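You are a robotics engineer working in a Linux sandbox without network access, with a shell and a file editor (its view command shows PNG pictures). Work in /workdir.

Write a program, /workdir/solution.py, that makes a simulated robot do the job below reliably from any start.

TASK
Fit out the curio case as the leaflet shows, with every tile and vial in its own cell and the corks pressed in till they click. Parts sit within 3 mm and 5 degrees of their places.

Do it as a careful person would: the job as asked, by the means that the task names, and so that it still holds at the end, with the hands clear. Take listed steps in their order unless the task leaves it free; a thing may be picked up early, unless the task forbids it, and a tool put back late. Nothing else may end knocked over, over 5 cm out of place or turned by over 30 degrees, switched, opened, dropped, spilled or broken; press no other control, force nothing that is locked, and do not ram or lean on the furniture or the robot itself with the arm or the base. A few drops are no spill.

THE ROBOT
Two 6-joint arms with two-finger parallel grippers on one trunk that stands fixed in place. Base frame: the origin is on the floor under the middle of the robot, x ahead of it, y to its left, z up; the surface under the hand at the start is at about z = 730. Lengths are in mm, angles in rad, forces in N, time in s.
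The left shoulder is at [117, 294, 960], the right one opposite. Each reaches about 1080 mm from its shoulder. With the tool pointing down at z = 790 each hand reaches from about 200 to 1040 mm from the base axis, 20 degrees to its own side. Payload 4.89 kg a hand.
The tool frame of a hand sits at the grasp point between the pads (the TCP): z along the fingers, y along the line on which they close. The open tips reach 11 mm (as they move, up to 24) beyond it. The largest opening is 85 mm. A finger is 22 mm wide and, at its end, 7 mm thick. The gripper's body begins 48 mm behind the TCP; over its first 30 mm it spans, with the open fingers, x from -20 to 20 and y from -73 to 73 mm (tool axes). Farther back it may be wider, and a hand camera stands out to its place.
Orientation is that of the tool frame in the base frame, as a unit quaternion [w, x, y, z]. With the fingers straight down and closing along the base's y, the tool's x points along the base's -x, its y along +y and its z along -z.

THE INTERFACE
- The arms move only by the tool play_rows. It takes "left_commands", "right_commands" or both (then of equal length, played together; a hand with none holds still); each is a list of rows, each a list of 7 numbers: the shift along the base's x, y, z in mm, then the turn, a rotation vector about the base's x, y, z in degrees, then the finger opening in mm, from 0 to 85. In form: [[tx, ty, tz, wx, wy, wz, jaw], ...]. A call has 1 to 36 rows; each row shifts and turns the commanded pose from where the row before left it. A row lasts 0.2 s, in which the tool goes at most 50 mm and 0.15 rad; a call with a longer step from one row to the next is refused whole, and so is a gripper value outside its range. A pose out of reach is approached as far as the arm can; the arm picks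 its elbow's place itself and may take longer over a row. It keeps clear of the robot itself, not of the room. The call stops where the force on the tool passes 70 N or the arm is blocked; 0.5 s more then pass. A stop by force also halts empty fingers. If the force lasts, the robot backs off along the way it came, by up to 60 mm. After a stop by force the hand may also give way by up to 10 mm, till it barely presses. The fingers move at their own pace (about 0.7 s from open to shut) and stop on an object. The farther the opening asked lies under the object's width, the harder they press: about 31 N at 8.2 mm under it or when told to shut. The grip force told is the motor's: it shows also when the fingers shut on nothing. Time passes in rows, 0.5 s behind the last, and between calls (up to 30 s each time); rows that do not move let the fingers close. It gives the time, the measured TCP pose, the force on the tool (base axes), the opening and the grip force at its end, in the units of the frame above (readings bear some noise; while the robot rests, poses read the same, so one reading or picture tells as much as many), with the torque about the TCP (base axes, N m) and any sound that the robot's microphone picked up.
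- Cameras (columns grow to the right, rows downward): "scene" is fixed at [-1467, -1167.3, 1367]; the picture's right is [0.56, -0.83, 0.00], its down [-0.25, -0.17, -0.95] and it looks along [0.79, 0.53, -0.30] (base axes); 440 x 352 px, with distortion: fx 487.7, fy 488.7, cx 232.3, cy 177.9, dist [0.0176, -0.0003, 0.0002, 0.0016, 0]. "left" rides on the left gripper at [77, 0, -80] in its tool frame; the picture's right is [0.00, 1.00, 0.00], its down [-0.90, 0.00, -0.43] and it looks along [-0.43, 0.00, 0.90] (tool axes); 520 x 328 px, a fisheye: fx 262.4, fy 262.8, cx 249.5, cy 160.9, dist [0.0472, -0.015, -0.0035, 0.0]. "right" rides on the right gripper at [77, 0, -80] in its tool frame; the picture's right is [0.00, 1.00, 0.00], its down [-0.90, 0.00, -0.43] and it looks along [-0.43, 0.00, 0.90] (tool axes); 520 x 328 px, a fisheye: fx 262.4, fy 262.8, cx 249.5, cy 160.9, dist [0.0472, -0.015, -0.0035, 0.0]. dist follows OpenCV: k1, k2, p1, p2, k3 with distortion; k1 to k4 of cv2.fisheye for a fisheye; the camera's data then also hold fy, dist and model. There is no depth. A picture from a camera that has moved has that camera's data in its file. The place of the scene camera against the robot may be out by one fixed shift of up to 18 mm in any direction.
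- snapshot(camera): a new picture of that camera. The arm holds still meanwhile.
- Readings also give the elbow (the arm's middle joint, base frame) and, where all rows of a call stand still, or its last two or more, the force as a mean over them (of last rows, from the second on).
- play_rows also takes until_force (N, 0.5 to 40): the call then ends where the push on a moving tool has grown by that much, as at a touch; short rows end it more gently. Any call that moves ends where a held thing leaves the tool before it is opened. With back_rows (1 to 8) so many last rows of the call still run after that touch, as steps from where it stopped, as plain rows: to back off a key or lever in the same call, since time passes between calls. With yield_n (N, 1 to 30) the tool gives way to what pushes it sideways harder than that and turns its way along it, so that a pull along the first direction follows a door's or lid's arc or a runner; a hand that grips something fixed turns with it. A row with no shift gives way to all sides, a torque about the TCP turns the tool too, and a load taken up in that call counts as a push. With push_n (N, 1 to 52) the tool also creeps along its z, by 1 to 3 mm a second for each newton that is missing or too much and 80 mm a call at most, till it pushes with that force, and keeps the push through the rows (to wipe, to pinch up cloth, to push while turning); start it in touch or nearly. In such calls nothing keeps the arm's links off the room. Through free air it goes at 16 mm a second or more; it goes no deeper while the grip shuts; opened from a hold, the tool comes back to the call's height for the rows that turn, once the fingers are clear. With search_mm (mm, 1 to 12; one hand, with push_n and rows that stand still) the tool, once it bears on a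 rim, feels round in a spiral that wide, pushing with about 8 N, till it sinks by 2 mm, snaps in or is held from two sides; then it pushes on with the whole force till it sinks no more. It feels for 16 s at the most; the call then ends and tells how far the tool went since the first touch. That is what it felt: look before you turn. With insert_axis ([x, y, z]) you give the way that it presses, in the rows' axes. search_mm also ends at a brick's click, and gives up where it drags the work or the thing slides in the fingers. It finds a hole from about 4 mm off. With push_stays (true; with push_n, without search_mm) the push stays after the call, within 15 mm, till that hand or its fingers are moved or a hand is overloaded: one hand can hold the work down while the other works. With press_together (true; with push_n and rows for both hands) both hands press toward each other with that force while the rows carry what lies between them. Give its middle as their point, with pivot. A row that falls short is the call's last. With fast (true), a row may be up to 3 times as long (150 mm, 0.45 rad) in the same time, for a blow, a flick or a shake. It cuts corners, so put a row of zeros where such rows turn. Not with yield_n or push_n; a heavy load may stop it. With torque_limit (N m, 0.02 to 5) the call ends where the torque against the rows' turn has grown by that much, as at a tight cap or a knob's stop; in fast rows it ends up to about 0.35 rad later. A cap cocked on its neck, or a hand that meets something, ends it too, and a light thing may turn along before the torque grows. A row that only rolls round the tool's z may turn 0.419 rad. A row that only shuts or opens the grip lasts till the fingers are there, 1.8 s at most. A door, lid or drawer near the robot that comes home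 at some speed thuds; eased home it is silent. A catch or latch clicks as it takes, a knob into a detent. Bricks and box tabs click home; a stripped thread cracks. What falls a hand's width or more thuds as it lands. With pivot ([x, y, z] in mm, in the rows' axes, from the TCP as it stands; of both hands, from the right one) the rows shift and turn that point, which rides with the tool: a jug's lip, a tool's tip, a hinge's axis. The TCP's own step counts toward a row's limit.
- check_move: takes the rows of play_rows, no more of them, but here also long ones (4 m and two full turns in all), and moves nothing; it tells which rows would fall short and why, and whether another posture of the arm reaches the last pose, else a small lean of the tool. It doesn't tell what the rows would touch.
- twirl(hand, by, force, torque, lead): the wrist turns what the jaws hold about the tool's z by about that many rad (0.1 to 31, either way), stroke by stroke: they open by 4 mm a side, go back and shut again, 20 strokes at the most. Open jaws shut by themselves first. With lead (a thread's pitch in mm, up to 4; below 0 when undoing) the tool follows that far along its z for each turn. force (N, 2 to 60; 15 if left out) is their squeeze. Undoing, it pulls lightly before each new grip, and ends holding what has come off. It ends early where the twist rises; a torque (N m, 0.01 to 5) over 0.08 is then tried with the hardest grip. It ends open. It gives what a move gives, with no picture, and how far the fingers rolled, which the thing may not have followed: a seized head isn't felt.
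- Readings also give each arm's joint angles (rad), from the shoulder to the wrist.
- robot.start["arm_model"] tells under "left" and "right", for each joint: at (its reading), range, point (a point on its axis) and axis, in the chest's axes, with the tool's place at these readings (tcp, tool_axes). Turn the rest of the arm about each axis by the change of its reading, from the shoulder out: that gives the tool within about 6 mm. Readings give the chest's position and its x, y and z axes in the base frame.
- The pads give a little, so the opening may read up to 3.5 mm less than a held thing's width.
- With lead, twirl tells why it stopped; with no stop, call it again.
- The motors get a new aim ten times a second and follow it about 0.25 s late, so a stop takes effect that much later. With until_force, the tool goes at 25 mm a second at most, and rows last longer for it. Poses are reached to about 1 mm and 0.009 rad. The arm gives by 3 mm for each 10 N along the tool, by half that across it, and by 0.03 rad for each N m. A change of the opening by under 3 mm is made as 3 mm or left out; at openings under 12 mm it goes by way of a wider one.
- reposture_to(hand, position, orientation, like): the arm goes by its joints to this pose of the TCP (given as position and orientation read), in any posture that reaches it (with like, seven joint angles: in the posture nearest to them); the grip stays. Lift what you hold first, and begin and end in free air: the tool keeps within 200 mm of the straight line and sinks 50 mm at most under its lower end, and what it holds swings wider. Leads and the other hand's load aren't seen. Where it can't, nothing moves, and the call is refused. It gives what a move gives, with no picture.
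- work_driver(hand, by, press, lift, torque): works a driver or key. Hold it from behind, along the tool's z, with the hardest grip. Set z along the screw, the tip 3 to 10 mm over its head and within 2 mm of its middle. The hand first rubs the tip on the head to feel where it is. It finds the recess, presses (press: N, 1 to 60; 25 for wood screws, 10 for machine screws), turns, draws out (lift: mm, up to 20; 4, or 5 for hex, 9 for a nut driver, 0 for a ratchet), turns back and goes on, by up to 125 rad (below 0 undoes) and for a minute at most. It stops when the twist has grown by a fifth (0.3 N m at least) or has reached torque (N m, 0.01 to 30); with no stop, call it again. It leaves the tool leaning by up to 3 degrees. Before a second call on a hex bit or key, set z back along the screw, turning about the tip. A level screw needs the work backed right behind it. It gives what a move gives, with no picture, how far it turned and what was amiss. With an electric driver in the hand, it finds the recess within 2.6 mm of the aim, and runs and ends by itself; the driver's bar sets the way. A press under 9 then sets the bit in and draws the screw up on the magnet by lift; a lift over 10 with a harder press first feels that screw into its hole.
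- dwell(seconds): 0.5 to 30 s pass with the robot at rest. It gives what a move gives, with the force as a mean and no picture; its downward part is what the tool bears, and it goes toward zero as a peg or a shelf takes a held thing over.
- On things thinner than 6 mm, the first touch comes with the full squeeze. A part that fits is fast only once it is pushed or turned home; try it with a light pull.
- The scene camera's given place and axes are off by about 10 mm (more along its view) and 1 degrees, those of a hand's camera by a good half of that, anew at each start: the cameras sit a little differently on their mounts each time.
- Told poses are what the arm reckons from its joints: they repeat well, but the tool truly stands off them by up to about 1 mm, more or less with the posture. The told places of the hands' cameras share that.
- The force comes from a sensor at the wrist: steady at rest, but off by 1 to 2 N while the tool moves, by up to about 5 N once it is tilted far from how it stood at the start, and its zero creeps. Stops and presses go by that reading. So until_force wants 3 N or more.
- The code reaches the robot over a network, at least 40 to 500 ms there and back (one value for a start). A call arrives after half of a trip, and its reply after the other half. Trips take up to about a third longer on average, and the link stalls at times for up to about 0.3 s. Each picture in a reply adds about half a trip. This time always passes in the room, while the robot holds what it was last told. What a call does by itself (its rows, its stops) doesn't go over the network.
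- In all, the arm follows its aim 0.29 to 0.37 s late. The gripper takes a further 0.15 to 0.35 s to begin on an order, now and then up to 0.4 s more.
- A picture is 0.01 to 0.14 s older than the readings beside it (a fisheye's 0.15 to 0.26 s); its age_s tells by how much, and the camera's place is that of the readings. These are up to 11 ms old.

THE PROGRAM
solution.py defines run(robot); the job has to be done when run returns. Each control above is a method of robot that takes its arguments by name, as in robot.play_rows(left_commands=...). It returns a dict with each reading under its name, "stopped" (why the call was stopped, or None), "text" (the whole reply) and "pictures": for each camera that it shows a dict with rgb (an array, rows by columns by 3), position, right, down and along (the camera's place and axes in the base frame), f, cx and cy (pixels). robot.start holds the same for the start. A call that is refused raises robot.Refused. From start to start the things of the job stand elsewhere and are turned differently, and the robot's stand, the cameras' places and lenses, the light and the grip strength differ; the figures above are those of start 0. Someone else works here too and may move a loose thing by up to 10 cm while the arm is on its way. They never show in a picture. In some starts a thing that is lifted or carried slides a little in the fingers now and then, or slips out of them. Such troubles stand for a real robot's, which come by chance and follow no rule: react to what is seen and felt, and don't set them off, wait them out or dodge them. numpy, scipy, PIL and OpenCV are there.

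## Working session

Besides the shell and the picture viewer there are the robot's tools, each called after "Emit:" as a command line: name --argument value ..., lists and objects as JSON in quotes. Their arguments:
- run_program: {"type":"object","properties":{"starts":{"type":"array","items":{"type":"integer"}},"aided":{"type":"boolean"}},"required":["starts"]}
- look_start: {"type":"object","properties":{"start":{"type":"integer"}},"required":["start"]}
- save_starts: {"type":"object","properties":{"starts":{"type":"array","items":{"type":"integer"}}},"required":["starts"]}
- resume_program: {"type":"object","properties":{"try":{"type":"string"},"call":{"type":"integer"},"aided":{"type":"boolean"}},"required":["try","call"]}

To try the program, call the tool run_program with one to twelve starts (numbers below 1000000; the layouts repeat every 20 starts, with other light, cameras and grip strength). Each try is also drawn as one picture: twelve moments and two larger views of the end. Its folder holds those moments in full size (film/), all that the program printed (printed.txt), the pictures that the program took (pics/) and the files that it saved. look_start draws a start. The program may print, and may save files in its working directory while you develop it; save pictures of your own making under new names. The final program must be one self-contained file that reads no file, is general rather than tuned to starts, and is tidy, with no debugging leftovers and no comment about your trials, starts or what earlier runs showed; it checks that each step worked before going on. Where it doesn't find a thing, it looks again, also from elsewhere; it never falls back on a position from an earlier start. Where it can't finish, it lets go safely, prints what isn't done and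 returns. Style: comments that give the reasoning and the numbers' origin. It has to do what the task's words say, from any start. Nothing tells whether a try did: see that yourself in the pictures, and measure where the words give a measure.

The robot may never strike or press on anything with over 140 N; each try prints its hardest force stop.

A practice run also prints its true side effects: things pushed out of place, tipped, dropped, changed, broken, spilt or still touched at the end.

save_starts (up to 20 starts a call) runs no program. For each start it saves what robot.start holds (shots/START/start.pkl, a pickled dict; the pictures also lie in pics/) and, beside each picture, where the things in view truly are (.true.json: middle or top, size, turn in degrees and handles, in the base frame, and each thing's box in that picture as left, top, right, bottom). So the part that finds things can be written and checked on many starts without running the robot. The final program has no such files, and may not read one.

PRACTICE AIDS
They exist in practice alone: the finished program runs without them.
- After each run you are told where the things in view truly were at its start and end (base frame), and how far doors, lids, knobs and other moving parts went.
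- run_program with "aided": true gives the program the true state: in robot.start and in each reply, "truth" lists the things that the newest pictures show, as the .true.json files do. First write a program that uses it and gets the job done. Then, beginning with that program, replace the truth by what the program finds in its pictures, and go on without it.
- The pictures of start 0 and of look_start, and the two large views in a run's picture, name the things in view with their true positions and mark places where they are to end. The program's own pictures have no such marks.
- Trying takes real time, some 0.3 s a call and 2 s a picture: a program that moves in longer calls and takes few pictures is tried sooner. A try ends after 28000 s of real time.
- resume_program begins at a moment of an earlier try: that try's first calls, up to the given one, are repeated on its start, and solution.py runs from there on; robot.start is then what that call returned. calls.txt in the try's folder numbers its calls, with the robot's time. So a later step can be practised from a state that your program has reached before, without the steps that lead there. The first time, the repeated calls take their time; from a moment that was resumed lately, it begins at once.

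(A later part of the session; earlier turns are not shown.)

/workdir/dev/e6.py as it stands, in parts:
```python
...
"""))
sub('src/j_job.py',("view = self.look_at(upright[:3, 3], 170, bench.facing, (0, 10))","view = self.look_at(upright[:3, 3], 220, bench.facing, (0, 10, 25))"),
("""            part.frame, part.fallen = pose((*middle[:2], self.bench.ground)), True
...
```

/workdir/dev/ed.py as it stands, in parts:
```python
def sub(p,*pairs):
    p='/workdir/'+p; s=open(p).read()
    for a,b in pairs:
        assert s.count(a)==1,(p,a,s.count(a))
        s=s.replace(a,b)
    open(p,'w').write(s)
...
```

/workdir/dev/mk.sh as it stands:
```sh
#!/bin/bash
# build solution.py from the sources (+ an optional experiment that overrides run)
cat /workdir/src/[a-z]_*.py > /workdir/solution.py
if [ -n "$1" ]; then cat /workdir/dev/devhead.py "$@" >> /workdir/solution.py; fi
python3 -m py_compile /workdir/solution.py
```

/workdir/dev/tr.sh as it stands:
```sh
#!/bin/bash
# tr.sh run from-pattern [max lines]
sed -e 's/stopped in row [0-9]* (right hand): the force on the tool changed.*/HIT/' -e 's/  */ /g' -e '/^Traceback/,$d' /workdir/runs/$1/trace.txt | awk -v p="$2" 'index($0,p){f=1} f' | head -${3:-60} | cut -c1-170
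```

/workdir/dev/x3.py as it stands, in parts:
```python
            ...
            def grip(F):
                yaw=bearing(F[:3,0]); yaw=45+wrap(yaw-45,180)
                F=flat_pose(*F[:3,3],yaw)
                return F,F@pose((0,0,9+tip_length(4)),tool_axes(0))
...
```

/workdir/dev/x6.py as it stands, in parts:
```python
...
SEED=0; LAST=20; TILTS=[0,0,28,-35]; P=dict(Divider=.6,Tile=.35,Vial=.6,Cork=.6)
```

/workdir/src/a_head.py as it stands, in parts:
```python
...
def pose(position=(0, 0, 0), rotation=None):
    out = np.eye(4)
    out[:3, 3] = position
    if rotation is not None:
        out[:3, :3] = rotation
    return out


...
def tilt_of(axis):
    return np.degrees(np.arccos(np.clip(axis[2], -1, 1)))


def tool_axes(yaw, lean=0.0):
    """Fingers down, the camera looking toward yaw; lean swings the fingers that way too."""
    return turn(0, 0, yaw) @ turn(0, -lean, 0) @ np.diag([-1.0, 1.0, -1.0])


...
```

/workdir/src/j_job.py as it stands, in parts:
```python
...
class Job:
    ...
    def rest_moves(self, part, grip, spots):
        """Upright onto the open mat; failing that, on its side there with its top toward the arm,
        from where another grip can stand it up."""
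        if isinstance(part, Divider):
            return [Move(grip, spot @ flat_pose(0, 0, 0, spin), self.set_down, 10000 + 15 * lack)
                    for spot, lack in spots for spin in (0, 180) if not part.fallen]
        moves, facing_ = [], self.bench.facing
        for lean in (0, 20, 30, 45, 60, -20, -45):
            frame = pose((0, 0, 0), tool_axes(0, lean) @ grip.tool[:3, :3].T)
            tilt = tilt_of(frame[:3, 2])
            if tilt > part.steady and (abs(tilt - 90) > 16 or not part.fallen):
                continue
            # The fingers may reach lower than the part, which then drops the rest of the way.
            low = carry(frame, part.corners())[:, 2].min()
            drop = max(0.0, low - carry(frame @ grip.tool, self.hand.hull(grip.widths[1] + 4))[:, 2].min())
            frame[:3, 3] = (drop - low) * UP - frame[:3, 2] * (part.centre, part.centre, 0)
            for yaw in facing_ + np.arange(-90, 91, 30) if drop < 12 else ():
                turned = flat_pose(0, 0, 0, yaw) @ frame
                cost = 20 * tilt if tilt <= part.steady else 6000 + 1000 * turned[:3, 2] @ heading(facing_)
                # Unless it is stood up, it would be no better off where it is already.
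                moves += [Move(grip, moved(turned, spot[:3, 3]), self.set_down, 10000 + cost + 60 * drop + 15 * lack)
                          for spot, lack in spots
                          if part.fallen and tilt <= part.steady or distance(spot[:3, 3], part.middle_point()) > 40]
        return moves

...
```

```bash
cd /workdir/dev; for s in 16 17; do echo "#### $s"; grep -E "^==|grip cost|^!!" ../runs/028_start$s/trace.txt | sed -e 's/  */ /g' | cut -c1-130 | tr '\n' '|' | sed 's/|==/\n==/g'; echo; done; cat ed.py
```

```text
#### 16
== a long divider| grip cost 0 w6+12 lean 0>0 cam 45>45 put [286.2 828.77 751.17] yaw -134.57 tilt 0.00 0.7s
== a long divider| grip cost 0 w6+12 lean 0>0 cam 45>45 put [285.83 778.77 751.17] yaw -134.57 tilt 0.00 0.7s
== a short divider| grip cost 0 w6+12 lean 0>0 cam 45>-45 put [236.02 804.15 751.17] yaw 135.43 tilt 0.00 0.6s
== a short divider| grip cost 0 w6+12 lean 0>0 cam 45>-45 put [286.01 803.77 751.17] yaw 135.43 tilt 0.00 0.8s
== a short divider| grip cost 0 w6+12 lean 0>0 cam 46>-45 put [336.01 803.39 751.17] yaw 135.43 tilt 0.00 0.7s
== the tile for row 1, column 4| grip cost 0 w33+12 lean 0>0 cam 47>45 put [211.4 854.33 744.67] yaw 45.43 tilt 0.00 0.7s
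== the tile for row 1, column 3| grip cost 0 w33+12 lean 20>20 cam -126>-135 put [261.39 853.96 744.67] yaw -44.57 tilt 0.00 0.8s
== the tile for row 2, column 3| grip cost 0 w33+12 lean 0>0 cam 48>45 put [261.02 803.96 744.67] yaw 45.43 tilt 0.00 0.6s
== the tile for row 2, column 2| grip cost 0 w33+12 lean 30>20 cam -130>-135 set [459.33 702.32 744.49] yaw -44.57 tilt 10.00 1.0s
== the tile for row 2, column 2| grip cost 0 w33+12 lean 10>0 cam -45>-45 put [311.01 803.58 744.67] yaw -44.57 tilt 0.00 0.7s|!! the tile for row 2, column 2: it did not go into its cell
== the tile for row 2, column 2| grip cost 0 w33+12 lean 0>0 cam 55>45 put [311.01 803.58 744.67] yaw -44.57 tilt 0.00 0.6s
== the tile for row 2, column 1| grip cost 0 w33+12 lean 0>0 cam 42>45 put [361.01 803.2 744.67] yaw 45.43 tilt 0.00 0.6s
== the tile for row 3, column 4| grip cost 0 w33+12 lean 20>20 cam -126>-135 put [210.64 754.34 744.67] yaw -44.57 tilt 0.00 0.6s
== the tile for row 3, column 3| grip cost 0 w33+12 lean 0>0 cam 44>45 put [260.64 753.96 744.67] yaw 45.43 tilt 0.00 0.5s
== the tile for row 3, column 2| grip cost 0 w33+12 lean 45>45 cam -134>-135 set [563.07 701.53 740.67] yaw -44.57 tilt 0.00 0.9s
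== the tile for row 3, column 2| grip cost 0 w33+12 lean 0>0 cam 45>45 put [310.64 753.58 744.67] yaw -44.57 tilt 0.00 0.5s
== the tile for row 3, column 1| grip cost 0 w33+12 lean 20>20 cam -140>-135 put [360.63 753.2 744.67] yaw 45.43 tilt 0.00 0.6s
== the vial for row 2, column 4| grip cost 0 w26+12 lean 0>0 cam 15>15 put [211.02 804.34 744.67] yaw -44.57 tilt 0.00 0.4s
== the vial for row 1, column 2| grip cost 0 w26+12 lean 0>0 cam -15>-15 put [311.39 853.58 744.67] yaw -44.57 tilt 0.00 0.4s
== the vial for row 1, column 1| grip cost 0 w26+12 lean 0>0 cam 15>15 put [361.39 853.2 744.67] yaw -44.57 tilt 0.00 0.4s
== the cork for row 2, column 4| grip cost 0 w20+12 lean 0>0 cam 15>15 put [211.02 804.34 788.67] yaw -44.57 tilt 0.00 0.4s
== the cork for row 1, column 2| grip cost 0 w20+12 lean 0>0 cam 15>15 put [311.39 853.58 788.67] yaw -44.57 tilt 0.00 0.4s
== the cork for row 1, column 1| grip cost 0 w20+12 lean 0>0 cam 15>15 put [361.39 853.2 788.67] yaw -44.57 tilt 0.00 0.3s|!! The case is fitted out.|
#### 17
== a long divider| grip cost 0 w6+12 lean 0>0 cam 45>45 put [285.37 829.71 751.57] yaw -135.31 tilt 0.00 0.8s
== a long divider| grip cost 0 w6+12 lean 0>0 cam 45>45 put [285.63 779.72 751.57] yaw -135.31 tilt 0.00 0.8s
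== a short divider| grip cost 0 w6+12 lean 0>0 cam 45>-45 put [235.5 804.45 751.57] yaw 134.69 tilt 0.00 0.7s
== a short divider| grip cost 0 w6+12 lean 0>0 cam 45>-45 put [285.5 804.71 751.57] yaw 134.69 tilt 0.00 0.8s
== a short divider| grip cost 0 w6+12 lean 0>0 cam 45>-45 put [335.5 804.98 751.57] yaw 134.69 tilt 0.00 0.6s
== the tile for row 1, column 4| grip cost 0 w33+12 lean 0>0 cam 47>45 put [210.23 854.31 745.07] yaw 44.69 tilt 0.00 0.7s
== the tile for row 1, column 3| grip cost 0 w33+12 lean 20>20 cam -126>-135 put [260.23 854.58 745.07] yaw -45.31 tilt 0.00 0.7s
== the tile for row 2, column 3| grip cost 0 w33+12 lean 0>0 cam 46>45 put [260.5 804.58 745.07] yaw 44.69 tilt 0.00 0.6s
== the tile for row 2, column 2| grip cost 0 w33+12 lean 30>20 cam -131>-135 set [463.93 679.66 744.89] yaw -45.31 tilt 10.00 0.9s
== the tile for row 2, column 2| grip cost 0 w33+12 lean 10>0 cam -45>-45 put [310.5 804.85 745.07] yaw -45.31 tilt 0.00 0.7s|!! the tile for row 2, column 2: it did not go into its cell
== the tile for row 2, column 2| grip cost 0 w33+12 lean 0>0 cam 51>45 put [310.5 804.85 745.07] yaw -45.31 tilt 0.00 0.6s
== the tile for row 2, column 1| grip cost 0 w33+12 lean 0>0 cam 41>45 put [360.5 805.12 745.07] yaw 44.69 tilt 0.00 0.6s
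== the tile for row 3, column 4| grip cost 0 w33+12 lean 20>20 cam -127>-135 put [210.77 754.31 745.07] yaw -45.31 tilt 0.00 0.5s
== the tile for row 3, column 3| grip cost 0 w33+12 lean 0>0 cam 43>45 put [260.77 754.58 745.07] yaw 44.69 tilt 0.00 0.5s
== the tile for row 3, column 2| grip cost 0 w33+12 lean 45>45 cam -133>-135 set [464.67 865.67 741.07] yaw -45.31 tilt 0.00 0.9s
== the tile for row 3, column 2| grip cost 0 w33+12 lean 0>0 cam 45>45 put [310.77 754.85 745.07] yaw -45.31 tilt 0.00 0.6s
== the tile for row 3, column 1| grip cost 0 w33+12 lean 20>20 cam -140>-135 put [360.77 755.12 745.07] yaw 44.69 tilt 0.00 0.7s
== the vial for row 2, column 4| grip cost 0 w26+12 lean 0>0 cam 15>15 put [210.5 804.31 745.07] yaw -45.31 tilt 0.00 0.5s
== the vial for row 1, column 2| grip cost 0 w26+12 lean 0>0 cam -15>-15 put [310.23 854.85 745.07] yaw -45.31 tilt 0.00 0.4s
== the vial for row 1, column 1| grip cost 0 w26+12 lean 0>0 cam 15>15 put [360.23 855.12 745.07] yaw -45.31 tilt 0.00 0.4s
== the cork for row 2, column 4| grip cost 0 w20+12 lean 0>0 cam 15>15 put [210.5 804.31 789.07] yaw -45.31 tilt 0.00 0.4s|!! the cork for row 2, column 4: it slipped out of the fingers
== the cork for row 2, column 4| grip cost 0 w20+12 lean 0>0 cam 15>15 put [210.5 804.31 789.07] yaw -45.31 tilt 0.00 0.4s
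== the cork for row 1, column 2| grip cost 0 w20+12 lean 0>0 cam 15>15 put [310.23 854.85 789.07] yaw -45.31 tilt 0.00 0.4s|!! the cork for row 1, column 2: it did not go into its hole
== the cork for row 1, column 2| grip cost 0 w20+12 lean 0>0 cam 15>15 put [310.23 854.85 789.07] yaw -45.31 tilt 0.00 0.3s
== the cork for row 1, column 1| grip cost 0 w20+12 lean 0>0 cam 15>15 put [360.23 855.12 789.07] yaw -45.31 tilt 0.00 0.4s|!! The case is fitted out.|
def sub(p,*pairs):
    p='/workdir/'+p; s=open(p).read()
    for a,b in pairs:
        assert s.count(a)==1,(p,a,s.count(a))
        s=s.replace(a,b)
    open(p,'w').write(s)
def between(p,a,b,new):
    p='/workdir/'+p; s=open(p).read(); i=s.index(a); j=s.index(b,i) if b else len(s)
    open(p,'w').write(s[:i]+new+s[j:])
```

```bash
cd /workdir/dev; ./tr.sh 028_start17 "== the cork for row 2, column 4" 90
```

```text
== the cork for row 2, column 4
 grip cost 0 w20+12 lean 0>0 cam 15>15 put [210.5 804.31 789.07] yaw -45.31 tilt 0.00 0.4s
 look 92 sight
 fit [230.49 677.65 741.07] yaw -45.31 tilt 0.00 share 0.90
 look 93 sight
 fit [230.57 677.8 741.07] yaw -45.31 tilt 0.00 share 1.00
 1203.6 r grasp uvz[230.3 677.9 774.7] gap 32.0 F[ 0.5 0.5 -0.5] until=5 
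 1206.3 r grasp uvz[230.38 677.97 774.7 ] gap 16.9 F[ 0.5 0.5 -0.1] 
!! the cork for row 2, column 4: it slipped out of the fingers
 1210.6 r let_go uvz[204.64 686.32 853. ] gap 0.0 F[ 0.7 0.2 -0.4] 
 1213.1 r release uvz[204.64 686.32 853. ] gap 7.9 F[ 0.6 0.2 -0.4] 
== the cork for row 2, column 4
 look 94 look_round
 look 95 look_round
 look 96 look_round
 look 97 look_round
 look 98 look_round
 located [222.61 680.82 742.1 ] yaw -124.77 tilt 9.26 mid [222. 679.25 752.46] score 0.80
 look 99 find_fallen
 fit [222.02 678.72 741.07] yaw -35.05 tilt 0.00 share 0.94
 grip cost 0 w20+12 lean 0>0 cam 15>15 put [210.5 804.31 789.07] yaw -45.31 tilt 0.00 0.4s
 look 100 sight
 fit [222.26 679.08 741.07] yaw -45.31 tilt 0.00 share 0.96
 look 101 sight
 fit [222.28 679.07 741.07] yaw -45.31 tilt 0.00 share 0.96
 1280.3 r grasp uvz[222.46 678.68 775.1 ] gap 31.3 F[ 0.4 -0.1 -0.2] until=5 
 1283.0 r grasp uvz[222.46 678.68 775. ] gap 16.9 F[0.3 0.1 0.1] 
 look 102 insert
 1293.4 r seat_round uvz[211.07 804.9 853. ] gap 16.9 F[ 0.1 0.3 -0.4] 
 1296.5 r seat_round uvz[210.93 805.32 824.2 ] gap 16.9 F[0.9 0.2 1.4] until=4 HIT 
 1299.0 r release uvz[210.93 805.32 824.2 ] gap 25.6 F[1. 0.1 0.2] 
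 1302.8 r press uvz[211.42 804.26 854. ] gap 0.0 F[ 0.5 0.2 -0.4] 
 1306.4 r press uvz[210.86 804.55 833.5 ] gap 0.0 F[0.4 0.4 1.2] until=4 HIT 
 1309.1 r press uvz[211.21 805.32 831.3 ] gap 0.0 F[-1. -1.4 25. ] push_=30 snap
 t: 1309.1 | left_position: [438.4, 420.1, 1079.8] | left_orientation: [0.001, 0.0, 1.0, 0.0] | left_ft_force: [1.5, -0.1, 0.3] | left_mean force: [1.44, -0.3, 0.25] | le
== the cork for row 1, column 2
 grip cost 0 w20+12 lean 0>0 cam 15>15 put [310.23 854.85 789.07] yaw -45.31 tilt 0.00 0.4s
 look 103 sight
 fit [285.74 677.84 741.07] yaw -45.31 tilt 0.00 share 0.94
 look 104 sight
 fit [285.61 677.83 741.07] yaw -45.31 tilt 0.00 share 0.96
 1321.5 r grasp uvz[285.53 677.41 775.1 ] gap 32.0 F[ 0.1 -0.4 0.8] until=5 
 1324.0 r grasp uvz[285.53 677.55 775.1 ] gap 16.9 F[0.1 0.2 0.8] 
 look 105 insert
 1340.7 r seat_round uvz[310.99 854.75 853. ] gap 16.9 F[ 0.1 -0.1 0.1] 
 1343.5 r seat_round uvz[311.13 855.17 827.1 ] gap 16.9 F[ 0.2 -0.1 1.7] until=4 HIT 
 1360.8 r seat_round uvz[310.77 852.56 827.2 ] gap 16.9 F[0.4 0.5 7.7] push_=10 searc=3 inser=[0, 0, -1] 
 t: 1360.8 | left_position: [438.8, 419.7, 1080.0] | left_orientation: [0.0, 0.0, 1.0, 0.0] | left_ft_force: [0.8, 0.1, 0.4] | left_mean force: [0.66, 0.1, 0.38] | left_m
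!! the cork for row 1, column 2: it did not go into its hole
 1361.9 r let_go uvz[310.84 852.63 827.1 ] gap 16.9 F[-0.1 2.5 8.1] 
 1382.1 r set_down uvz[111.3 678.54 777.7 ] gap 16.9 F[0.8 0.1 1. ] until=4 HIT 
 1384.5 r release uvz[111.3 678.54 777.7 ] gap 25.6 F[0.8 0.1 0.3] 
== the cork for row 1, column 2
 look 106 look_round
 look 107 look_round
 look 108 look_round
 look 109 look_round
 look 110 look_round
 located [110.86 679.65 742.96] yaw 41.04 tilt 8.80 mid [111.55 678.2 753.34] score 0.80
 look 111 find_fallen
 fit [111.15 678.46 741.07] yaw -48.49 tilt 0.00 share 0.90
 grip cost 0 w20+12 lean 0>0 cam 15>15 put [310.23 854.85 789.07] yaw -45.31 tilt 0.00 0.3s
 look 112 sight
 fit [111.53 678.57 741.07] yaw -45.31 tilt 0.00 share 0.90
 look 113 sight
 fit [111.44 678.76 741.07] yaw -45.31 tilt 0.00 share 1.00
 1454.4 r grasp uvz[111.94 678.75 775.1 ] gap 31.7 F[0.7 0.4 0.6] until=5 
 1456.9 r grasp uvz[112.01 678.68 775.2 ] gap 16.9 F[0.7 0.2 0.2] 
 look 114 insert
 1472.6 r seat_round uvz[311.69 855.32 853.3 ] gap 16.9 F[0.4 0.2 0.1] 
 1475.7 r seat_round uvz[311.83 854.89 824.4 ] gap 16.9 F[1. 0.6 1.5] until=4 HIT 
 1478.1 r release uvz[311.83 854.89 824.4 ] gap 25.6 F[0.9 0.4 0.6] 
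 1482.1 r press uvz[311.62 855.1 854.2 ] gap 0.0 F[ 0.2 0.3 -0.8] 
 1485.9 r press uvz[310.63 854.82 833.6 ] gap 0.0 F[0.8 0.8 0.7] until=4 HIT 
 1488.6 r press uvz[311.13 855.88 831.6 ] gap 0.0 F[-1.1 -1.4 24.8] push_=30 snap
 t: 1488.6 | left_position: [438.1, 420.1, 1080.0] | left_orientation: [0.001, 0.0, 1.0, 0.0] | left_ft_force: [1.1, -0.2, -0.1] | left_mean force: [1.07, -0.02, -0.05] |
== the cork for row 1, column 1
 grip cost 0 w20+12 lean 0>0 cam 15>15 put [360.23 855.12 789.07] yaw -45.31 tilt 0.00 0.4s
 look 115 sight
 fit [340.71 677.75 741.07] yaw -45.31 tilt 0.00 share 0.85
 look 116 sight
 fit [340.46 677.62 741.07] yaw -45.31 tilt 0.00 share 0.98
 1500.9 r grasp uvz[340.61 677.62 775.1 ] gap 32.0 F[ 0.6 0.1 -0.2] until=5 
 1503.3 r grasp uvz[340.68 677.69 775. ] gap 16.9 F[ 0.7 0.3 -0. ] 
 look 117 insert
 1515.2 r seat_round uvz[360.62 855.17 852.8 ] gap 16.9 F[ 0.5 0.4 -0.7] 
 1518.1 r seat_round uvz[360.98 855.39 824.1 ] gap 16.9 F[0.3 0.3 1.2] until=4 HIT 
 1520.6 r release uvz[360.91 855.32 824.2 ] gap 25.6 F[0.6 0.3 0. ] 
 1524.7 r press uvz[360.84 855.53 854.1 ] gap 0.0 F[ 0.5 0.1 -0.5] 
 1528.4 r press uvz[360.41 854.26 833.9 ] gap 0.0 F[0.4 0.4 0.9] until=4 HIT 
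```

```bash
cd /workdir/dev; python3 - <<'E'
from ed import *
sub('src/j_job.py',
("""        for lean in (0, 20, 30, 45, 60, -20, -45):
            frame = pose((0, 0, 0), tool_axes(0, lean) @ grip.tool[:3, :3].T)
            tilt = tilt_of(frame[:3, 2])
            if tilt > part.steady and (abs(tilt - 90) > 16 or not part.fallen):
                continue
""","""        for lean in (0, 20, 30, 45, 60, -20, -30, -45, -60):
            frame = pose((0, 0, 0), tool_axes(0, lean) @ grip.tool[:3, :3].T)
            tilt = tilt_of(frame[:3, 2])
            if (tilt > part.steady and abs(tilt - 90) > 16) if part.fallen else tilt > 1:
                continue
"""))
E
cat > p2.py <<'E'
P.update(Divider=.6,Tile=0,Vial=0,Cork=0); LAST=5; SEED=3
E
./mk.sh x6.py p2.py
```

```text
(no output)
```

Emit:
run_program --starts '[0,1,2,3,4,5]'

```text
start 0: the program ran to its end; ended at 2021 s after 910 calls; force stops 0; side effects: none; picture: runs/029_start0/film.png
truly, at the start (base frame, mm): short divider middle [554.0, -521.0, 751.0], turned -135.0 degrees; short divider middle [580.0, -547.0, 751.0], turned -135.0 degrees; short divider middle [606.0, -573.0, 751.0], turned -135.0 degrees; long divider middle [632.0, -599.0, 751.0], turned -135.0 degrees; long divider middle [659.0, -626.0, 751.0], turned -135.0 degrees; cream reel tile middle [940.0, -56.0, 762.0], turned -128.0 degrees; red die tile middle [948.0, -290.0, 758.0], turned -133.0 degrees; black cog tile middle [884.0, -113.0, 758.0], turned -138.0 degrees; blue knob tile middle [1001.0, -116.0, 762.0], turned -130.0 degrees; yellow marble tile middle [827.0, -169.0, 762.0], turned -135.0 degrees; purple thimble tile middle [944.0, -173.0, 760.0], turned -140.0 degrees; green acorn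 tile middle [1061.0, -176.0, 764.0], turned -132.0 degrees; orange compass tile middle [888.0, -229.0, 757.0], turned -137.0 degrees; teal bead tile middle [1004.0, -233.0, 761.0], turned -129.0 degrees; red pigment vial middle [523.0, -452.0, 767.0], turned -135.0 degrees; blue pigment vial middle [481.0, -495.0, 767.0], turned -135.0 degrees
truly, at the end (base frame, mm): short divider middle [770.0, -367.0, 755.0], turned 135.0 degrees; short divider middle [735.0, -403.0, 755.0], turned -45.0 degrees; short divider middle [806.0, -332.0, 755.0], turned 135.0 degrees; long divider middle [830.0, -487.0, 745.0], turned -161.0 degrees; long divider middle [753.0, -350.0, 755.0], turned -135.0 degrees; cream reel tile middle [940.0, -56.0, 762.0], turned -128.0 degrees; red die tile middle [948.0, -290.0, 758.0], turned -133.0 degrees; black cog tile middle [884.0, -113.0, 758.0], turned -138.0 degrees; blue knob tile middle [1001.0, -116.0, 762.0], turned -130.0 degrees; yellow marble tile middle [827.0, -169.0, 762.0], turned -135.0 degrees; purple thimble tile middle [944.0, -173.0, 760.0], turned -140.0 degrees; green acorn tile middle [1061.0, -176.0, 764.0], turned -132.0 degrees; orange compass tile middle [888.0, -229.0, 757.0], turned -137.0 degrees; teal bead tile middle [1004.0, -233.0, 761.0], turned -129.0 degrees; red pigment vial middle [523.0, -452.0, 767.0], turned -135.0 degrees; blue pigment vial middle [481.0, -495.0, 767.0], turned -135.0 degrees
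a long divider: INJECTED
a long divider: INJECTED
a short divider: INJECTED
a short divider: its end came down on the wall
a short divider: its end came down on the wall
a short divider: its end came down on the wall
a short divider: its end came down on the wall
a short divider: its end came down on the wall
a short divider: its end came down on the wall
a short divider: its end came down on the wall
a short divider: its end did not meet the wall
a short divider: INJECTED
Stopped: end of test. Not done: the tile for row 1, column 4, the tile for row 1, column 3, the tile for row 2, column 3, the tile

start 1: the program ran to its end; ended at 970 s after 354 calls; force stops 0; side effects: none; picture: runs/029_start1/film.png
truly, at the start (base frame, mm): short divider middle [554.0, -521.0, 751.0], turned -135.0 degrees; short divider middle [580.0, -547.0, 751.0], turned -135.0 degrees; short divider middle [606.0, -573.0, 751.0], turned -135.0 degrees; long divider middle [632.0, -599.0, 751.0], turned -135.0 degrees; long divider middle [659.0, -626.0, 751.0], turned -135.0 degrees; cream reel tile middle [940.0, -56.0, 762.0], turned -128.0 degrees; red die tile middle [948.0, -290.0, 758.0], turned -133.0 degrees; black cog tile middle [884.0, -113.0, 758.0], turned -138.0 degrees; blue knob tile middle [1001.0, -116.0, 762.0], turned -130.0 degrees; yellow marble tile middle [827.0, -169.0, 762.0], turned -135.0 degrees; purple thimble tile middle [944.0, -173.0, 760.0], turned -140.0 degrees; green acorn tile middle [1061.0, -176.0, 764.0], turned -132.0 degrees; orange compass tile middle [888.0, -229.0, 757.0], turned -137.0 degrees; teal bead tile middle [1004.0, -233.0, 761.0], turned -129.0 degrees; red pigment vial middle [523.0, -452.0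, 767.0], turned -135.0 degrees; blue pigment vial middle [481.0, -495.0, 767.0], turned -135.0 degrees
truly, at the end (base frame, mm): short divider middle [771.0, -367.0, 755.0], turned 135.0 degrees; short divider middle [806.0, -331.0, 755.0], turned 135.0 degrees; short divider middle [736.0, -402.0, 755.0], turned 135.0 degrees; long divider middle [753.0, -349.0, 755.0], turned -135.0 degrees; long divider middle [788.0, -384.0, 755.0], turned -135.0 degrees; cream reel tile middle [940.0, -56.0, 762.0], turned -128.0 degrees; red die tile middle [948.0, -290.0, 758.0], turned -133.0 degrees; black cog tile middle [884.0, -113.0, 758.0], turned -138.0 degrees; blue knob tile middle [1001.0, -116.0, 762.0], turned -130.0 degrees; yellow marble tile middle [827.0, -169.0, 762.0], turned -135.0 degrees; purple thimble tile middle [944.0, -173.0, 760.0], turned -140.0 degrees; green acorn tile middle [1061.0, -176.0, 764.0], turned -132.0 degrees; orange compass tile middle [887.0, -229.0, 757.0], turned -137.0 degrees; teal bead tile middle [1004.0, -233.0, 761.0], turned -129.0 degrees; red pigment vial middle [523.0, -452.0, 767.0], turned -135.0 degrees; blue pigment vial middle [481.0, -495.0, 767.0], turned -135.0 degrees
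a long divider: INJECTED
a long divider: INJECTED
a short divider: INJECTED
Stopped: end of test. Not done: the tile for row 1, column 4, the tile for row 1, column 3, the tile for row 2, column 3, the tile

start 2: the program ran to its end; ended at 1649 s after 607 calls; force stops 0; side effects: none; picture: runs/029_start2/film.png
truly, at the start (base frame, mm): short divider middle [554.0, -521.0, 751.0], turned -135.0 degrees; short divider middle [580.0, -547.0, 751.0], turned -135.0 degrees; short divider middle [606.0, -573.0, 751.0], turned -135.0 degrees; long divider middle [632.0, -599.0, 751.0], turned -135.0 degrees; long divider middle [659.0, -626.0, 751.0], turned -135.0 degrees; cream reel tile middle [940.0, -56.0, 762.0], turned -128.0 degrees; red die tile middle [948.0, -290.0, 758.0], turned -133.0 degrees; black cog tile middle [884.0, -113.0, 758.0], turned -138.0 degrees; blue knob tile middle [1001.0, -116.0, 762.0], turned -130.0 degrees; yellow marble tile middle [827.0, -169.0, 762.0], turned -135.0 degrees; purple thimble tile middle [944.0, -173.0, 760.0], turned -140.0 degrees; green acorn tile middle [1061.0, -176.0, 764.0], turned -132.0 degrees; orange compass tile middle [888.0, -229.0, 757.0], turned -137.0 degrees; teal bead tile middle [1004.0, -233.0, 761.0], turned -129.0 degrees; red pigment vial middle [523.0, -452.0, 767.0], turned -135.0 degrees; blue pigment vial middle [481.0, -495.0, 767.0], turned -135.0 degrees
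truly, at the end (base frame, mm): short divider middle [735.0, -402.0, 755.0], turned 135.0 degrees; short divider middle [771.0, -367.0, 755.0], turned 135.0 degrees; short divider middle [807.0, -331.0, 755.0], turned 135.0 degrees; long divider middle [789.0, -385.0, 755.0], turned -135.0 degrees; long divider middle [753.0, -349.0, 755.0], turned 45.0 degrees; cream reel tile middle [941.0, -56.0, 762.0], turned -128.0 degrees; red die tile middle [948.0, -289.0, 758.0], turned -133.0 degrees; black cog tile middle [884.0, -113.0, 758.0], turned -138.0 degrees; blue knob tile middle [1001.0, -116.0, 762.0], turned -130.0 degrees; yellow marble tile middle [827.0, -169.0, 762.0], turned -135.0 degrees; purple thimble tile middle [944.0, -173.0, 760.0], turned -140.0 degrees; green acorn tile middle [1061.0, -176.0, 764.0], turned -132.0 degrees; orange compass tile middle [888.0, -229.0, 757.0], turned -137.0 degrees; teal bead tile middle [1004.0, -233.0, 761.0], turned -129.0 degrees; red pigment vial middle [523.0, -452.0, 767.0], turned -135.0 degrees; blue pigment vial middle [481.0, -495.0, 767.0], turned -135.0 degrees
a long divider: it slipped out of the fingers
a long divider: INJECTED
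a long divider: the fingers did not shut on it
a long divider: it slipped out of the fingers
a short divider: INJECTED
a short divider: INJECTED
a short divider: INJECTED
a short divider: it slipped out of the fingers
Stopped: end of test. Not done: the tile for row 1, column 4, the tile for row 1, column 3, the tile for row 2, column 3, the tile

start 3: the program ran to its end; ended at 722 s after 308 calls; force stops 0; side effects: none; picture: runs/029_start3/film.png
truly, at the start (base frame, mm): short divider middle [554.0, -521.0, 751.0], turned -135.0 degrees; short divider middle [580.0, -547.0, 751.0], turned -135.0 degrees; short divider middle [606.0, -573.0, 751.0], turned -135.0 degrees; long divider middle [632.0, -599.0, 751.0], turned -135.0 degrees; long divider middle [659.0, -626.0, 751.0], turned -135.0 degrees; cream reel tile middle [940.0, -56.0, 762.0], turned -128.0 degrees; red die tile middle [948.0, -290.0, 758.0], turned -133.0 degrees; black cog tile middle [884.0, -113.0, 758.0], turned -138.0 degrees; blue knob tile middle [1001.0, -116.0, 762.0], turned -130.0 degrees; yellow marble tile middle [827.0, -169.0, 762.0], turned -135.0 degrees; purple thimble tile middle [944.0, -173.0, 760.0], turned -140.0 degrees; green acorn tile middle [1061.0, -176.0, 764.0], turned -132.0 degrees; orange compass tile middle [888.0, -229.0, 757.0], turned -137.0 degrees; teal bead tile middle [1004.0, -233.0, 761.0], turned -129.0 degrees; red pigment vial middle [523.0, -452.0, 767.0], turned -135.0 degrees; blue pigment vial middle [481.0, -495.0, 767.0], turned -135.0 degrees
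truly, at the end (base frame, mm): short divider middle [771.0, -367.0, 755.0], turned 135.0 degrees; short divider middle [806.0, -331.0, 755.0], turned 135.0 degrees; short divider middle [736.0, -402.0, 755.0], turned 135.0 degrees; long divider middle [789.0, -384.0, 755.0], turned -135.0 degrees; long divider middle [753.0, -349.0, 755.0], turned -135.0 degrees; cream reel tile middle [940.0, -56.0, 762.0], turned -128.0 degrees; red die tile middle [948.0, -290.0, 758.0], turned -133.0 degrees; black cog tile middle [884.0, -113.0, 758.0], turned -138.0 degrees; blue knob tile middle [1001.0, -116.0, 762.0], turned -130.0 degrees; yellow marble tile middle [827.0, -169.0, 762.0], turned -135.0 degrees; purple thimble tile middle [944.0, -173.0, 760.0], turned -140.0 degrees; green acorn tile middle [1061.0, -176.0, 764.0], turned -132.0 degrees; orange compass tile middle [888.0, -229.0, 757.0], turned -137.0 degrees; teal bead tile middle [1004.0, -233.0, 761.0], turned -129.0 degrees; red pigment vial middle [523.0, -452.0, 767.0], turned -135.0 degrees; blue pigment vial middle [481.0, -495.0, 767.0], turned -135.0 degrees
a short divider: it slipped out of the fingers
a short divider: INJECTED
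a short divider: INJECTED
Stopped: end of test. Not done: the tile for row 1, column 4, the tile for row 1, column 3, the tile for row 2, column 3, the tile

start 4: the program ran to its end; ended at 1055 s after 431 calls; force stops 0; side effects: none; picture: runs/029_start4/film.png
truly, at the start (base frame, mm): short divider middle [554.0, -521.0, 751.0], turned -135.0 degrees; short divider middle [580.0, -547.0, 751.0], turned -135.0 degrees; short divider middle [606.0, -573.0, 751.0], turned -135.0 degrees; long divider middle [632.0, -599.0, 751.0], turned -135.0 degrees; long divider middle [659.0, -626.0, 751.0], turned -135.0 degrees; cream reel tile middle [940.0, -56.0, 762.0], turned -128.0 degrees; red die tile middle [948.0, -290.0, 758.0], turned -133.0 degrees; black cog tile middle [884.0, -113.0, 758.0], turned -138.0 degrees; blue knob tile middle [1001.0, -116.0, 762.0], turned -130.0 degrees; yellow marble tile middle [827.0, -169.0, 762.0], turned -135.0 degrees; purple thimble tile middle [944.0, -173.0, 760.0], turned -140.0 degrees; green acorn tile middle [1061.0, -176.0, 764.0], turned -132.0 degrees; orange compass tile middle [888.0, -229.0, 757.0], turned -137.0 degrees; teal bead tile middle [1004.0, -233.0, 761.0], turned -129.0 degrees; red pigment vial middle [523.0, -452.0, 767.0], turned -135.0 degrees; blue pigment vial middle [481.0, -495.0, 767.0], turned -135.0 degrees
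truly, at the end (base frame, mm): short divider middle [736.0, -403.0, 755.0], turned 135.0 degrees; short divider middle [771.0, -367.0, 755.0], turned 135.0 degrees; short divider middle [806.0, -331.0, 755.0], turned 135.0 degrees; long divider middle [789.0, -385.0, 755.0], turned -135.0 degrees; long divider middle [753.0, -349.0, 755.0], turned -135.0 degrees; cream reel tile middle [940.0, -56.0, 762.0], turned -128.0 degrees; red die tile middle [948.0, -290.0, 758.0], turned -133.0 degrees; black cog tile middle [884.0, -113.0, 758.0], turned -138.0 degrees; blue knob tile middle [1001.0, -116.0, 762.0], turned -130.0 degrees; yellow marble tile middle [827.0, -169.0, 762.0], turned -135.0 degrees; purple thimble tile middle [944.0, -173.0, 760.0], turned -140.0 degrees; green acorn tile middle [1061.0, -176.0, 764.0], turned -132.0 degrees; orange compass tile middle [887.0, -229.0, 757.0], turned -137.0 degrees; teal bead tile middle [1004.0, -233.0, 761.0], turned -129.0 degrees; red pigment vial middle [523.0, -452.0, 767.0], turned -135.0 degrees; blue pigment vial middle [481.0, -495.0, 767.0], turned -135.0 degrees
a long divider: INJECTED
a long divider: it slipped out of the fingers
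a short divider: INJECTED
a short divider: INJECTED
a short divider: the fingers did not shut on it
Stopped: end of test. Not done: the tile for row 1, column 4, the tile for row 1, column 3, the tile for row 2, column 3, the tile

start 5: the program ran to its end; ended at 847 s after 314 calls; force stops 0; side effects: none; picture: runs/029_start5/film.png
truly, at the start (base frame, mm): short divider middle [554.0, -521.0, 751.0], turned -135.0 degrees; short divider middle [580.0, -547.0, 751.0], turned -135.0 degrees; short divider middle [606.0, -573.0, 751.0], turned -135.0 degrees; long divider middle [632.0, -599.0, 751.0], turned -135.0 degrees; long divider middle [659.0, -626.0, 751.0], turned -135.0 degrees; cream reel tile middle [940.0, -56.0, 762.0], turned -128.0 degrees; red die tile middle [948.0, -290.0, 758.0], turned -133.0 degrees; black cog tile middle [884.0, -113.0, 758.0], turned -138.0 degrees; blue knob tile middle [1001.0, -116.0, 762.0], turned -130.0 degrees; yellow marble tile middle [827.0, -169.0, 762.0], turned -135.0 degrees; purple thimble tile middle [944.0, -173.0, 760.0], turned -140.0 degrees; green acorn tile middle [1061.0, -176.0, 764.0], turned -132.0 degrees; orange compass tile middle [888.0, -229.0, 757.0], turned -137.0 degrees; teal bead tile middle [1004.0, -233.0, 761.0], turned -129.0 degrees; red pigment vial middle [523.0, -452.0, 767.0], turned -135.0 degrees; blue pigment vial middle [481.0, -495.0, 767.0], turned -135.0 degrees
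truly, at the end (base frame, mm): short divider middle [806.0, -331.0, 755.0], turned 135.0 degrees; short divider middle [736.0, -403.0, 755.0], turned 135.0 degrees; short divider middle [770.0, -367.0, 755.0], turned 135.0 degrees; long divider middle [788.0, -385.0, 755.0], turned -135.0 degrees; long divider middle [753.0, -349.0, 755.0], turned -135.0 degrees; cream reel tile middle [940.0, -56.0, 762.0], turned -128.0 degrees; red die tile middle [948.0, -290.0, 758.0], turned -133.0 degrees; black cog tile middle [884.0, -113.0, 758.0], turned -138.0 degrees; blue knob tile middle [1001.0, -116.0, 762.0], turned -130.0 degrees; yellow marble tile middle [827.0, -169.0, 762.0], turned -135.0 degrees; purple thimble tile middle [944.0, -173.0, 760.0], turned -140.0 degrees; green acorn tile middle [1061.0, -176.0, 764.0], turned -132.0 degrees; orange compass tile middle [887.0, -229.0, 757.0], turned -137.0 degrees; teal bead tile middle [1004.0, -233.0, 761.0], turned -129.0 degrees; red pigment vial middle [523.0, -452.0, 767.0], turned -135.0 degrees; blue pigment vial middle [481.0, -495.0, 767.0], turned -135.0 degrees
a long divider: INJECTED
a short divider: INJECTED
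a short divider: INJECTED
Stopped: end of test. Not done: the tile for row 1, column 4, the tile for row 1, column 3, the tile for row 2, column 3, the tile
```

```bash
cd /workdir/dev; ./tr.sh 029_start0 "== a long divider" 120
```

```text
== a long divider
 grip cost 0 w6+12 lean 0>0 cam 45>45 put [285.13 830.47 751.07] yaw -134.99 tilt 0.00 0.7s
 look 16 sight
 fit [ 23.29 871.73 740.57] yaw -135.02 tilt 0.00 share 0.76
 look 17 sight
 fit [ 25.58 871.76 740.57] yaw -135.05 tilt 0.00 share 0.73
 91.2 r play2 uvz[ 24.32 872. 775.2 ] gap 18.4 F[ 0.6 -0.1 0.4] until=5 
 93.8 r play2 uvz[ 24.32 871.86 775.1 ] gap 4.0 F[ 0.4 -1.1 0.4] 
 look 18 insert
>> injected drop [286.38 882.04 821.3 ] 0
 112.5 r play2 uvz[286.17 882.26 853.3 ] gap 0.0 F[ 0.3 -0.2 -0.1] 
!! a long divider: INJECTED
 113.7 r play2 uvz[286.17 882.26 853.3 ] gap 0.0 F[ 0.3 -0.2 -0.1] 
 116.2 r play2 uvz[286.17 882.26 853.3 ] gap 8.0 F[ 0.3 -0.2 -0.1] 
== a long divider
 look 19 look_round
 look 20 look_round
 look 21 look_round
 look 22 look_round
 look 23 look_round
 located [285.33 882.05 765.05] yaw -135.31 tilt 2.34 mid [285.26 882.45 775.04] score 0.61
 grip cost 0 w6+12 lean 2>0 cam 45>45 put [285.13 830.47 751.07] yaw -134.99 tilt 0.00 0.8s
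 187.9 r play2 uvz[284.33 883.39 798.2 ] gap 17.7 F[ 0.3 -0.3 -0.1] until=5 
 190.7 r play2 uvz[284.33 883.39 798.2 ] gap 4.0 F[ 0.1 -0.2 -0.1] 
 look 24 insert
 201.7 r play2 uvz[284.33 882.26 798.3 ] gap 4.0 F[0.5 0.1 1.8] until=10 HIT 
 205.3 r play2 uvz[292.46 839.19 807.7 ] gap 4.0 F[-0. -0.1 -0.1] until=4 
 207.1 r play2 uvz[281.85 839.05 808.1 ] gap 4.0 F[ 1.3 -0.1 0.2] until=4 HIT 
 214.4 r play2 uvz[283.13 830. 799.7 ] gap 4.0 F[ 0.5 -0.1 -0.2] until=25 
 215.7 r play2 uvz[281.36 830.5 800.2 ] gap 4.0 F[ 1.6 -0.3 -0.3] until=4 HIT 
 222.0 r play2 uvz[283.55 830.28 793.8 ] gap 4.0 F[ 1. -0.2 -0.2] until=25 
 228.4 r play2 uvz[283.48 830.21 784.4 ] gap 4.0 F[ 0.8 -0. 0.2] until=25 
 230.7 r play2 uvz[283.41 830.14 784.4 ] gap 12.0 F[ 0.1 -0.2 0.2] 
 234.6 r play2 uvz[284.04 830.21 814.1 ] gap 0.0 F[ 0.3 -0.2 0.1] 
 238.8 r play2 uvz[284.96 830.85 789. ] gap 0.0 F[ 0.8 -0.1 1.5] until=8 HIT 
== a long divider
 grip cost 0 w6+12 lean 0>0 cam 45>45 put [285.12 780.47 751.07] yaw -134.99 tilt 0.00 0.6s
 look 25 sight
 fit [ 23.24 908.99 740.57] yaw -135.02 tilt 0.00 share 0.89
 look 26 sight
 fit [ 23.24 908.61 740.57] yaw -135.02 tilt 0.00 share 0.92
 251.8 r play2 uvz[ 23.41 908.56 774.5 ] gap 18.1 F[ 0.1 -0.4 0.5] until=5 
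 254.4 r play2 uvz[ 23.41 908.56 774.6 ] gap 4.0 F[ 0.2 -0.2 0.8] 
>> injected drop [286.1 781.07 838.6 ] 0
 268.7 r play2 uvz[286.31 781.42 870.7 ] gap 0.0 F[ 0.4 -0.2 0.1] 
!! a long divider: INJECTED
 269.8 r play2 uvz[286.31 781.42 870.8 ] gap 0.0 F[ 0.4 -0.2 0.1] 
 272.4 r play2 uvz[286.38 781.35 870.8 ] gap 8.0 F[ 0.5 -0.2 0.1] 
== a long divider
 look 27 look_round
 look 28 look_round
 look 29 look_round
 look 30 look_round
 look 31 look_round
 located [279.96 784.44 754.87] yaw -135.05 tilt 6.09 mid [281.02 784.34 764.81] score 0.56
 look 32 look_round
 look 33 look_round
 look 34 look_round
 look 35 look_round
 look 36 look_round
 located [278.19 784.14 755.36] yaw -134.79 tilt 6.40 mid [279.29 784.29 765.3 ] score 0.58
 grip cost 0 w6+12 lean 6>0 cam 45>45 put [285.12 780.47 751.07] yaw -134.99 tilt 0.00 0.7s
 398.1 r play2 uvz[281.36 785.38 789.1 ] gap 18.1 F[0.6 0.1 0.1] until=5 
 400.7 r play2 uvz[281.43 785.31 789.2 ] gap 4.0 F[ 0.7 -0.1 0.1] 
 look 37 insert
 411.3 r play2 uvz[284.82 729.73 799.1 ] gap 4.0 F[1. 0.3 1.4] until=10 HIT 
 415.4 r play2 uvz[292.11 788.78 808.1 ] gap 4.0 F[-0.1 0.3 0.3] until=4 
 417.1 r play2 uvz[282.49 788.92 808.8 ] gap 4.0 F[ 1.5 -0.5 0. ] until=4 HIT 
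 424.4 r play2 uvz[283.97 780.93 801. ] gap 4.0 F[ 0.1 -0.1 -0.5] until=25 
 425.7 r play2 uvz[281.99 780.08 801.1 ] gap 4.0 F[ 2.3 -0.1 0.6] until=4 HIT 
 432.1 r play2 uvz[284.12 780.5 794.5 ] gap 4.0 F[ 1.1 -0.6 -0.1] until=25 
 438.4 r play2 uvz[284.19 780.15 785.2 ] gap 4.0 F[ 0.8 0. -0.1] until=25 
 440.9 r play2 uvz[284.75 780.29 785.4 ] gap 12.0 F[ 0.5 0.1 -0.2] 
 444.6 r play2 uvz[284.54 780.08 815.8 ] gap 0.0 F[ 0.8 0. -0.4] 
 448.8 r play2 uvz[285.6 780.43 788.9 ] gap 0.0 F[ 0.9 -0.2 1.2] until=8 HIT 
== a short divider
 grip cost 0 w6+12 lean 0>0 cam 45>-45 put [235.12 805.48 751.07] yaw 135.01 tilt 0.00 0.7s
 look 38 sight
 fit [ 23.07 797.34 740.57] yaw -134.87 tilt 0.00 share 0.86
 look 39 sight
 fit [ 23.05 797.51 740.57] yaw -134.86 tilt 0.00 share 0.78
 461.7 r play2 uvz[ 22.91 797.62 774.3 ] gap 18.1 F[ 0.6 -0.1 0.2] until=5 
 464.3 r play2 uvz[ 22.91 797.48 774.2 ] gap 4.0 F[ 0.4 -0.6 0.2] 
>> injected drop [235.68 804.9 862.1 ] 28
 478.2 r play2 uvz[235.75 805.68 894.1 ] gap 0.0 F[0.4 1.5 1.5] 
!! a short divider: INJECTED
 479.4 r play2 uvz[235.68 805.61 894.1 ] gap 0.0 F[0.4 1.5 1.5] 
 481.9 r play2 uvz[235.68 805.61 894.1 ] gap 8.0 F[0.4 1.5 1.5] 
== a short divider
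 look 40 look_round
 look 41 look_round
 look 42 look_round
 look 43 look_round
 look 44 look_round
 located [215.56 824.46 766.61] yaw -172.73 tilt 89.53 mid [221.68 816.55 766.69] score 0.59
 look 45 look_round
 look 46 look_round
 look 47 look_round
 look 48 look_round
 look 49 look_round
 located [216. 824.46 766.97] yaw -172.16 tilt 89.46 mid [222.04 816.49 767.06] score 0.62
 grip cost 50 w22+12 lean 1>25 cam -172>125 tur [150.3 798.12 914.7 ] yaw 124.89 tilt 65.00 0.9s
 597.4 r play2 uvz[241.26 831.7 786.1 ] gap 33.6 F[0.4 0.4 0.4] until=5 
 600.0 r play2 uvz[241.62 830.64 786.2 ] gap 20.3 F[ 0.8 -3.4 1.2] 
 631.0 l play2 uvz[170.62 722.45 917. ] gap 30.0 F[ 0.6 -2.3 2. ] until=6 
 633.8 l play2 uvz[170.7 722.52 917.1 ] gap 4.0 F[ 0.7 -2.1 2.6] 
 636.3 r play2 uvz[145.95 823.36 934. ] gap 27.9 F[-0.7 0.9 0.1] 
 650.3 r play2 uvz[156.84 800.3 939.9 ] gap 18.1 F[0.5 0.1 0.2] until=5 
 652.8 r play2 uvz[156.84 800.3 939.9 ] gap 4.0 F[0.5 0.2 0.2] 
 655.6 l play2 uvz[170.77 722.45 917.4 ] gap 30.0 F[ 0.3 -2.5 0.9] 
 667.4 r play2 uvz[156.91 800.37 939.9 ] gap 4.0 F[ 0.5 0.2 -0. ] 
 look 50 insert
 683.1 r play2 uvz[182.79 804.33 798.8 ] gap 4.0 F[0.6 0.3 1.8] until=10 HIT 
 687.2 r play2 uvz[244.8 795.92 812.8 ] gap 4.0 F[ 0.6 0.2 -0.3] until=4 HIT 
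 look 51 insert
 694.4 r play2 uvz[182.79 791.32 799.2 ] gap 4.0 F[ 0.7 -0.3 1.2] until=10 HIT 
 698.5 r play2 uvz[243.81 784.18 813.6 ] gap 4.0 F[ 0.4 -1. -0.7] until=4 HIT 
 look 52 insert
 705.7 r play2 uvz[182.72 779.37 799.3 ] gap 4.0 F[ 0.6 -0.1 1.2] until=10 HIT 
 709.8 r play2 uvz[244.66 773.57 814.9 ] gap 4.0 F[ 0.4 -0.6 -0.3] until=4 HIT 
```

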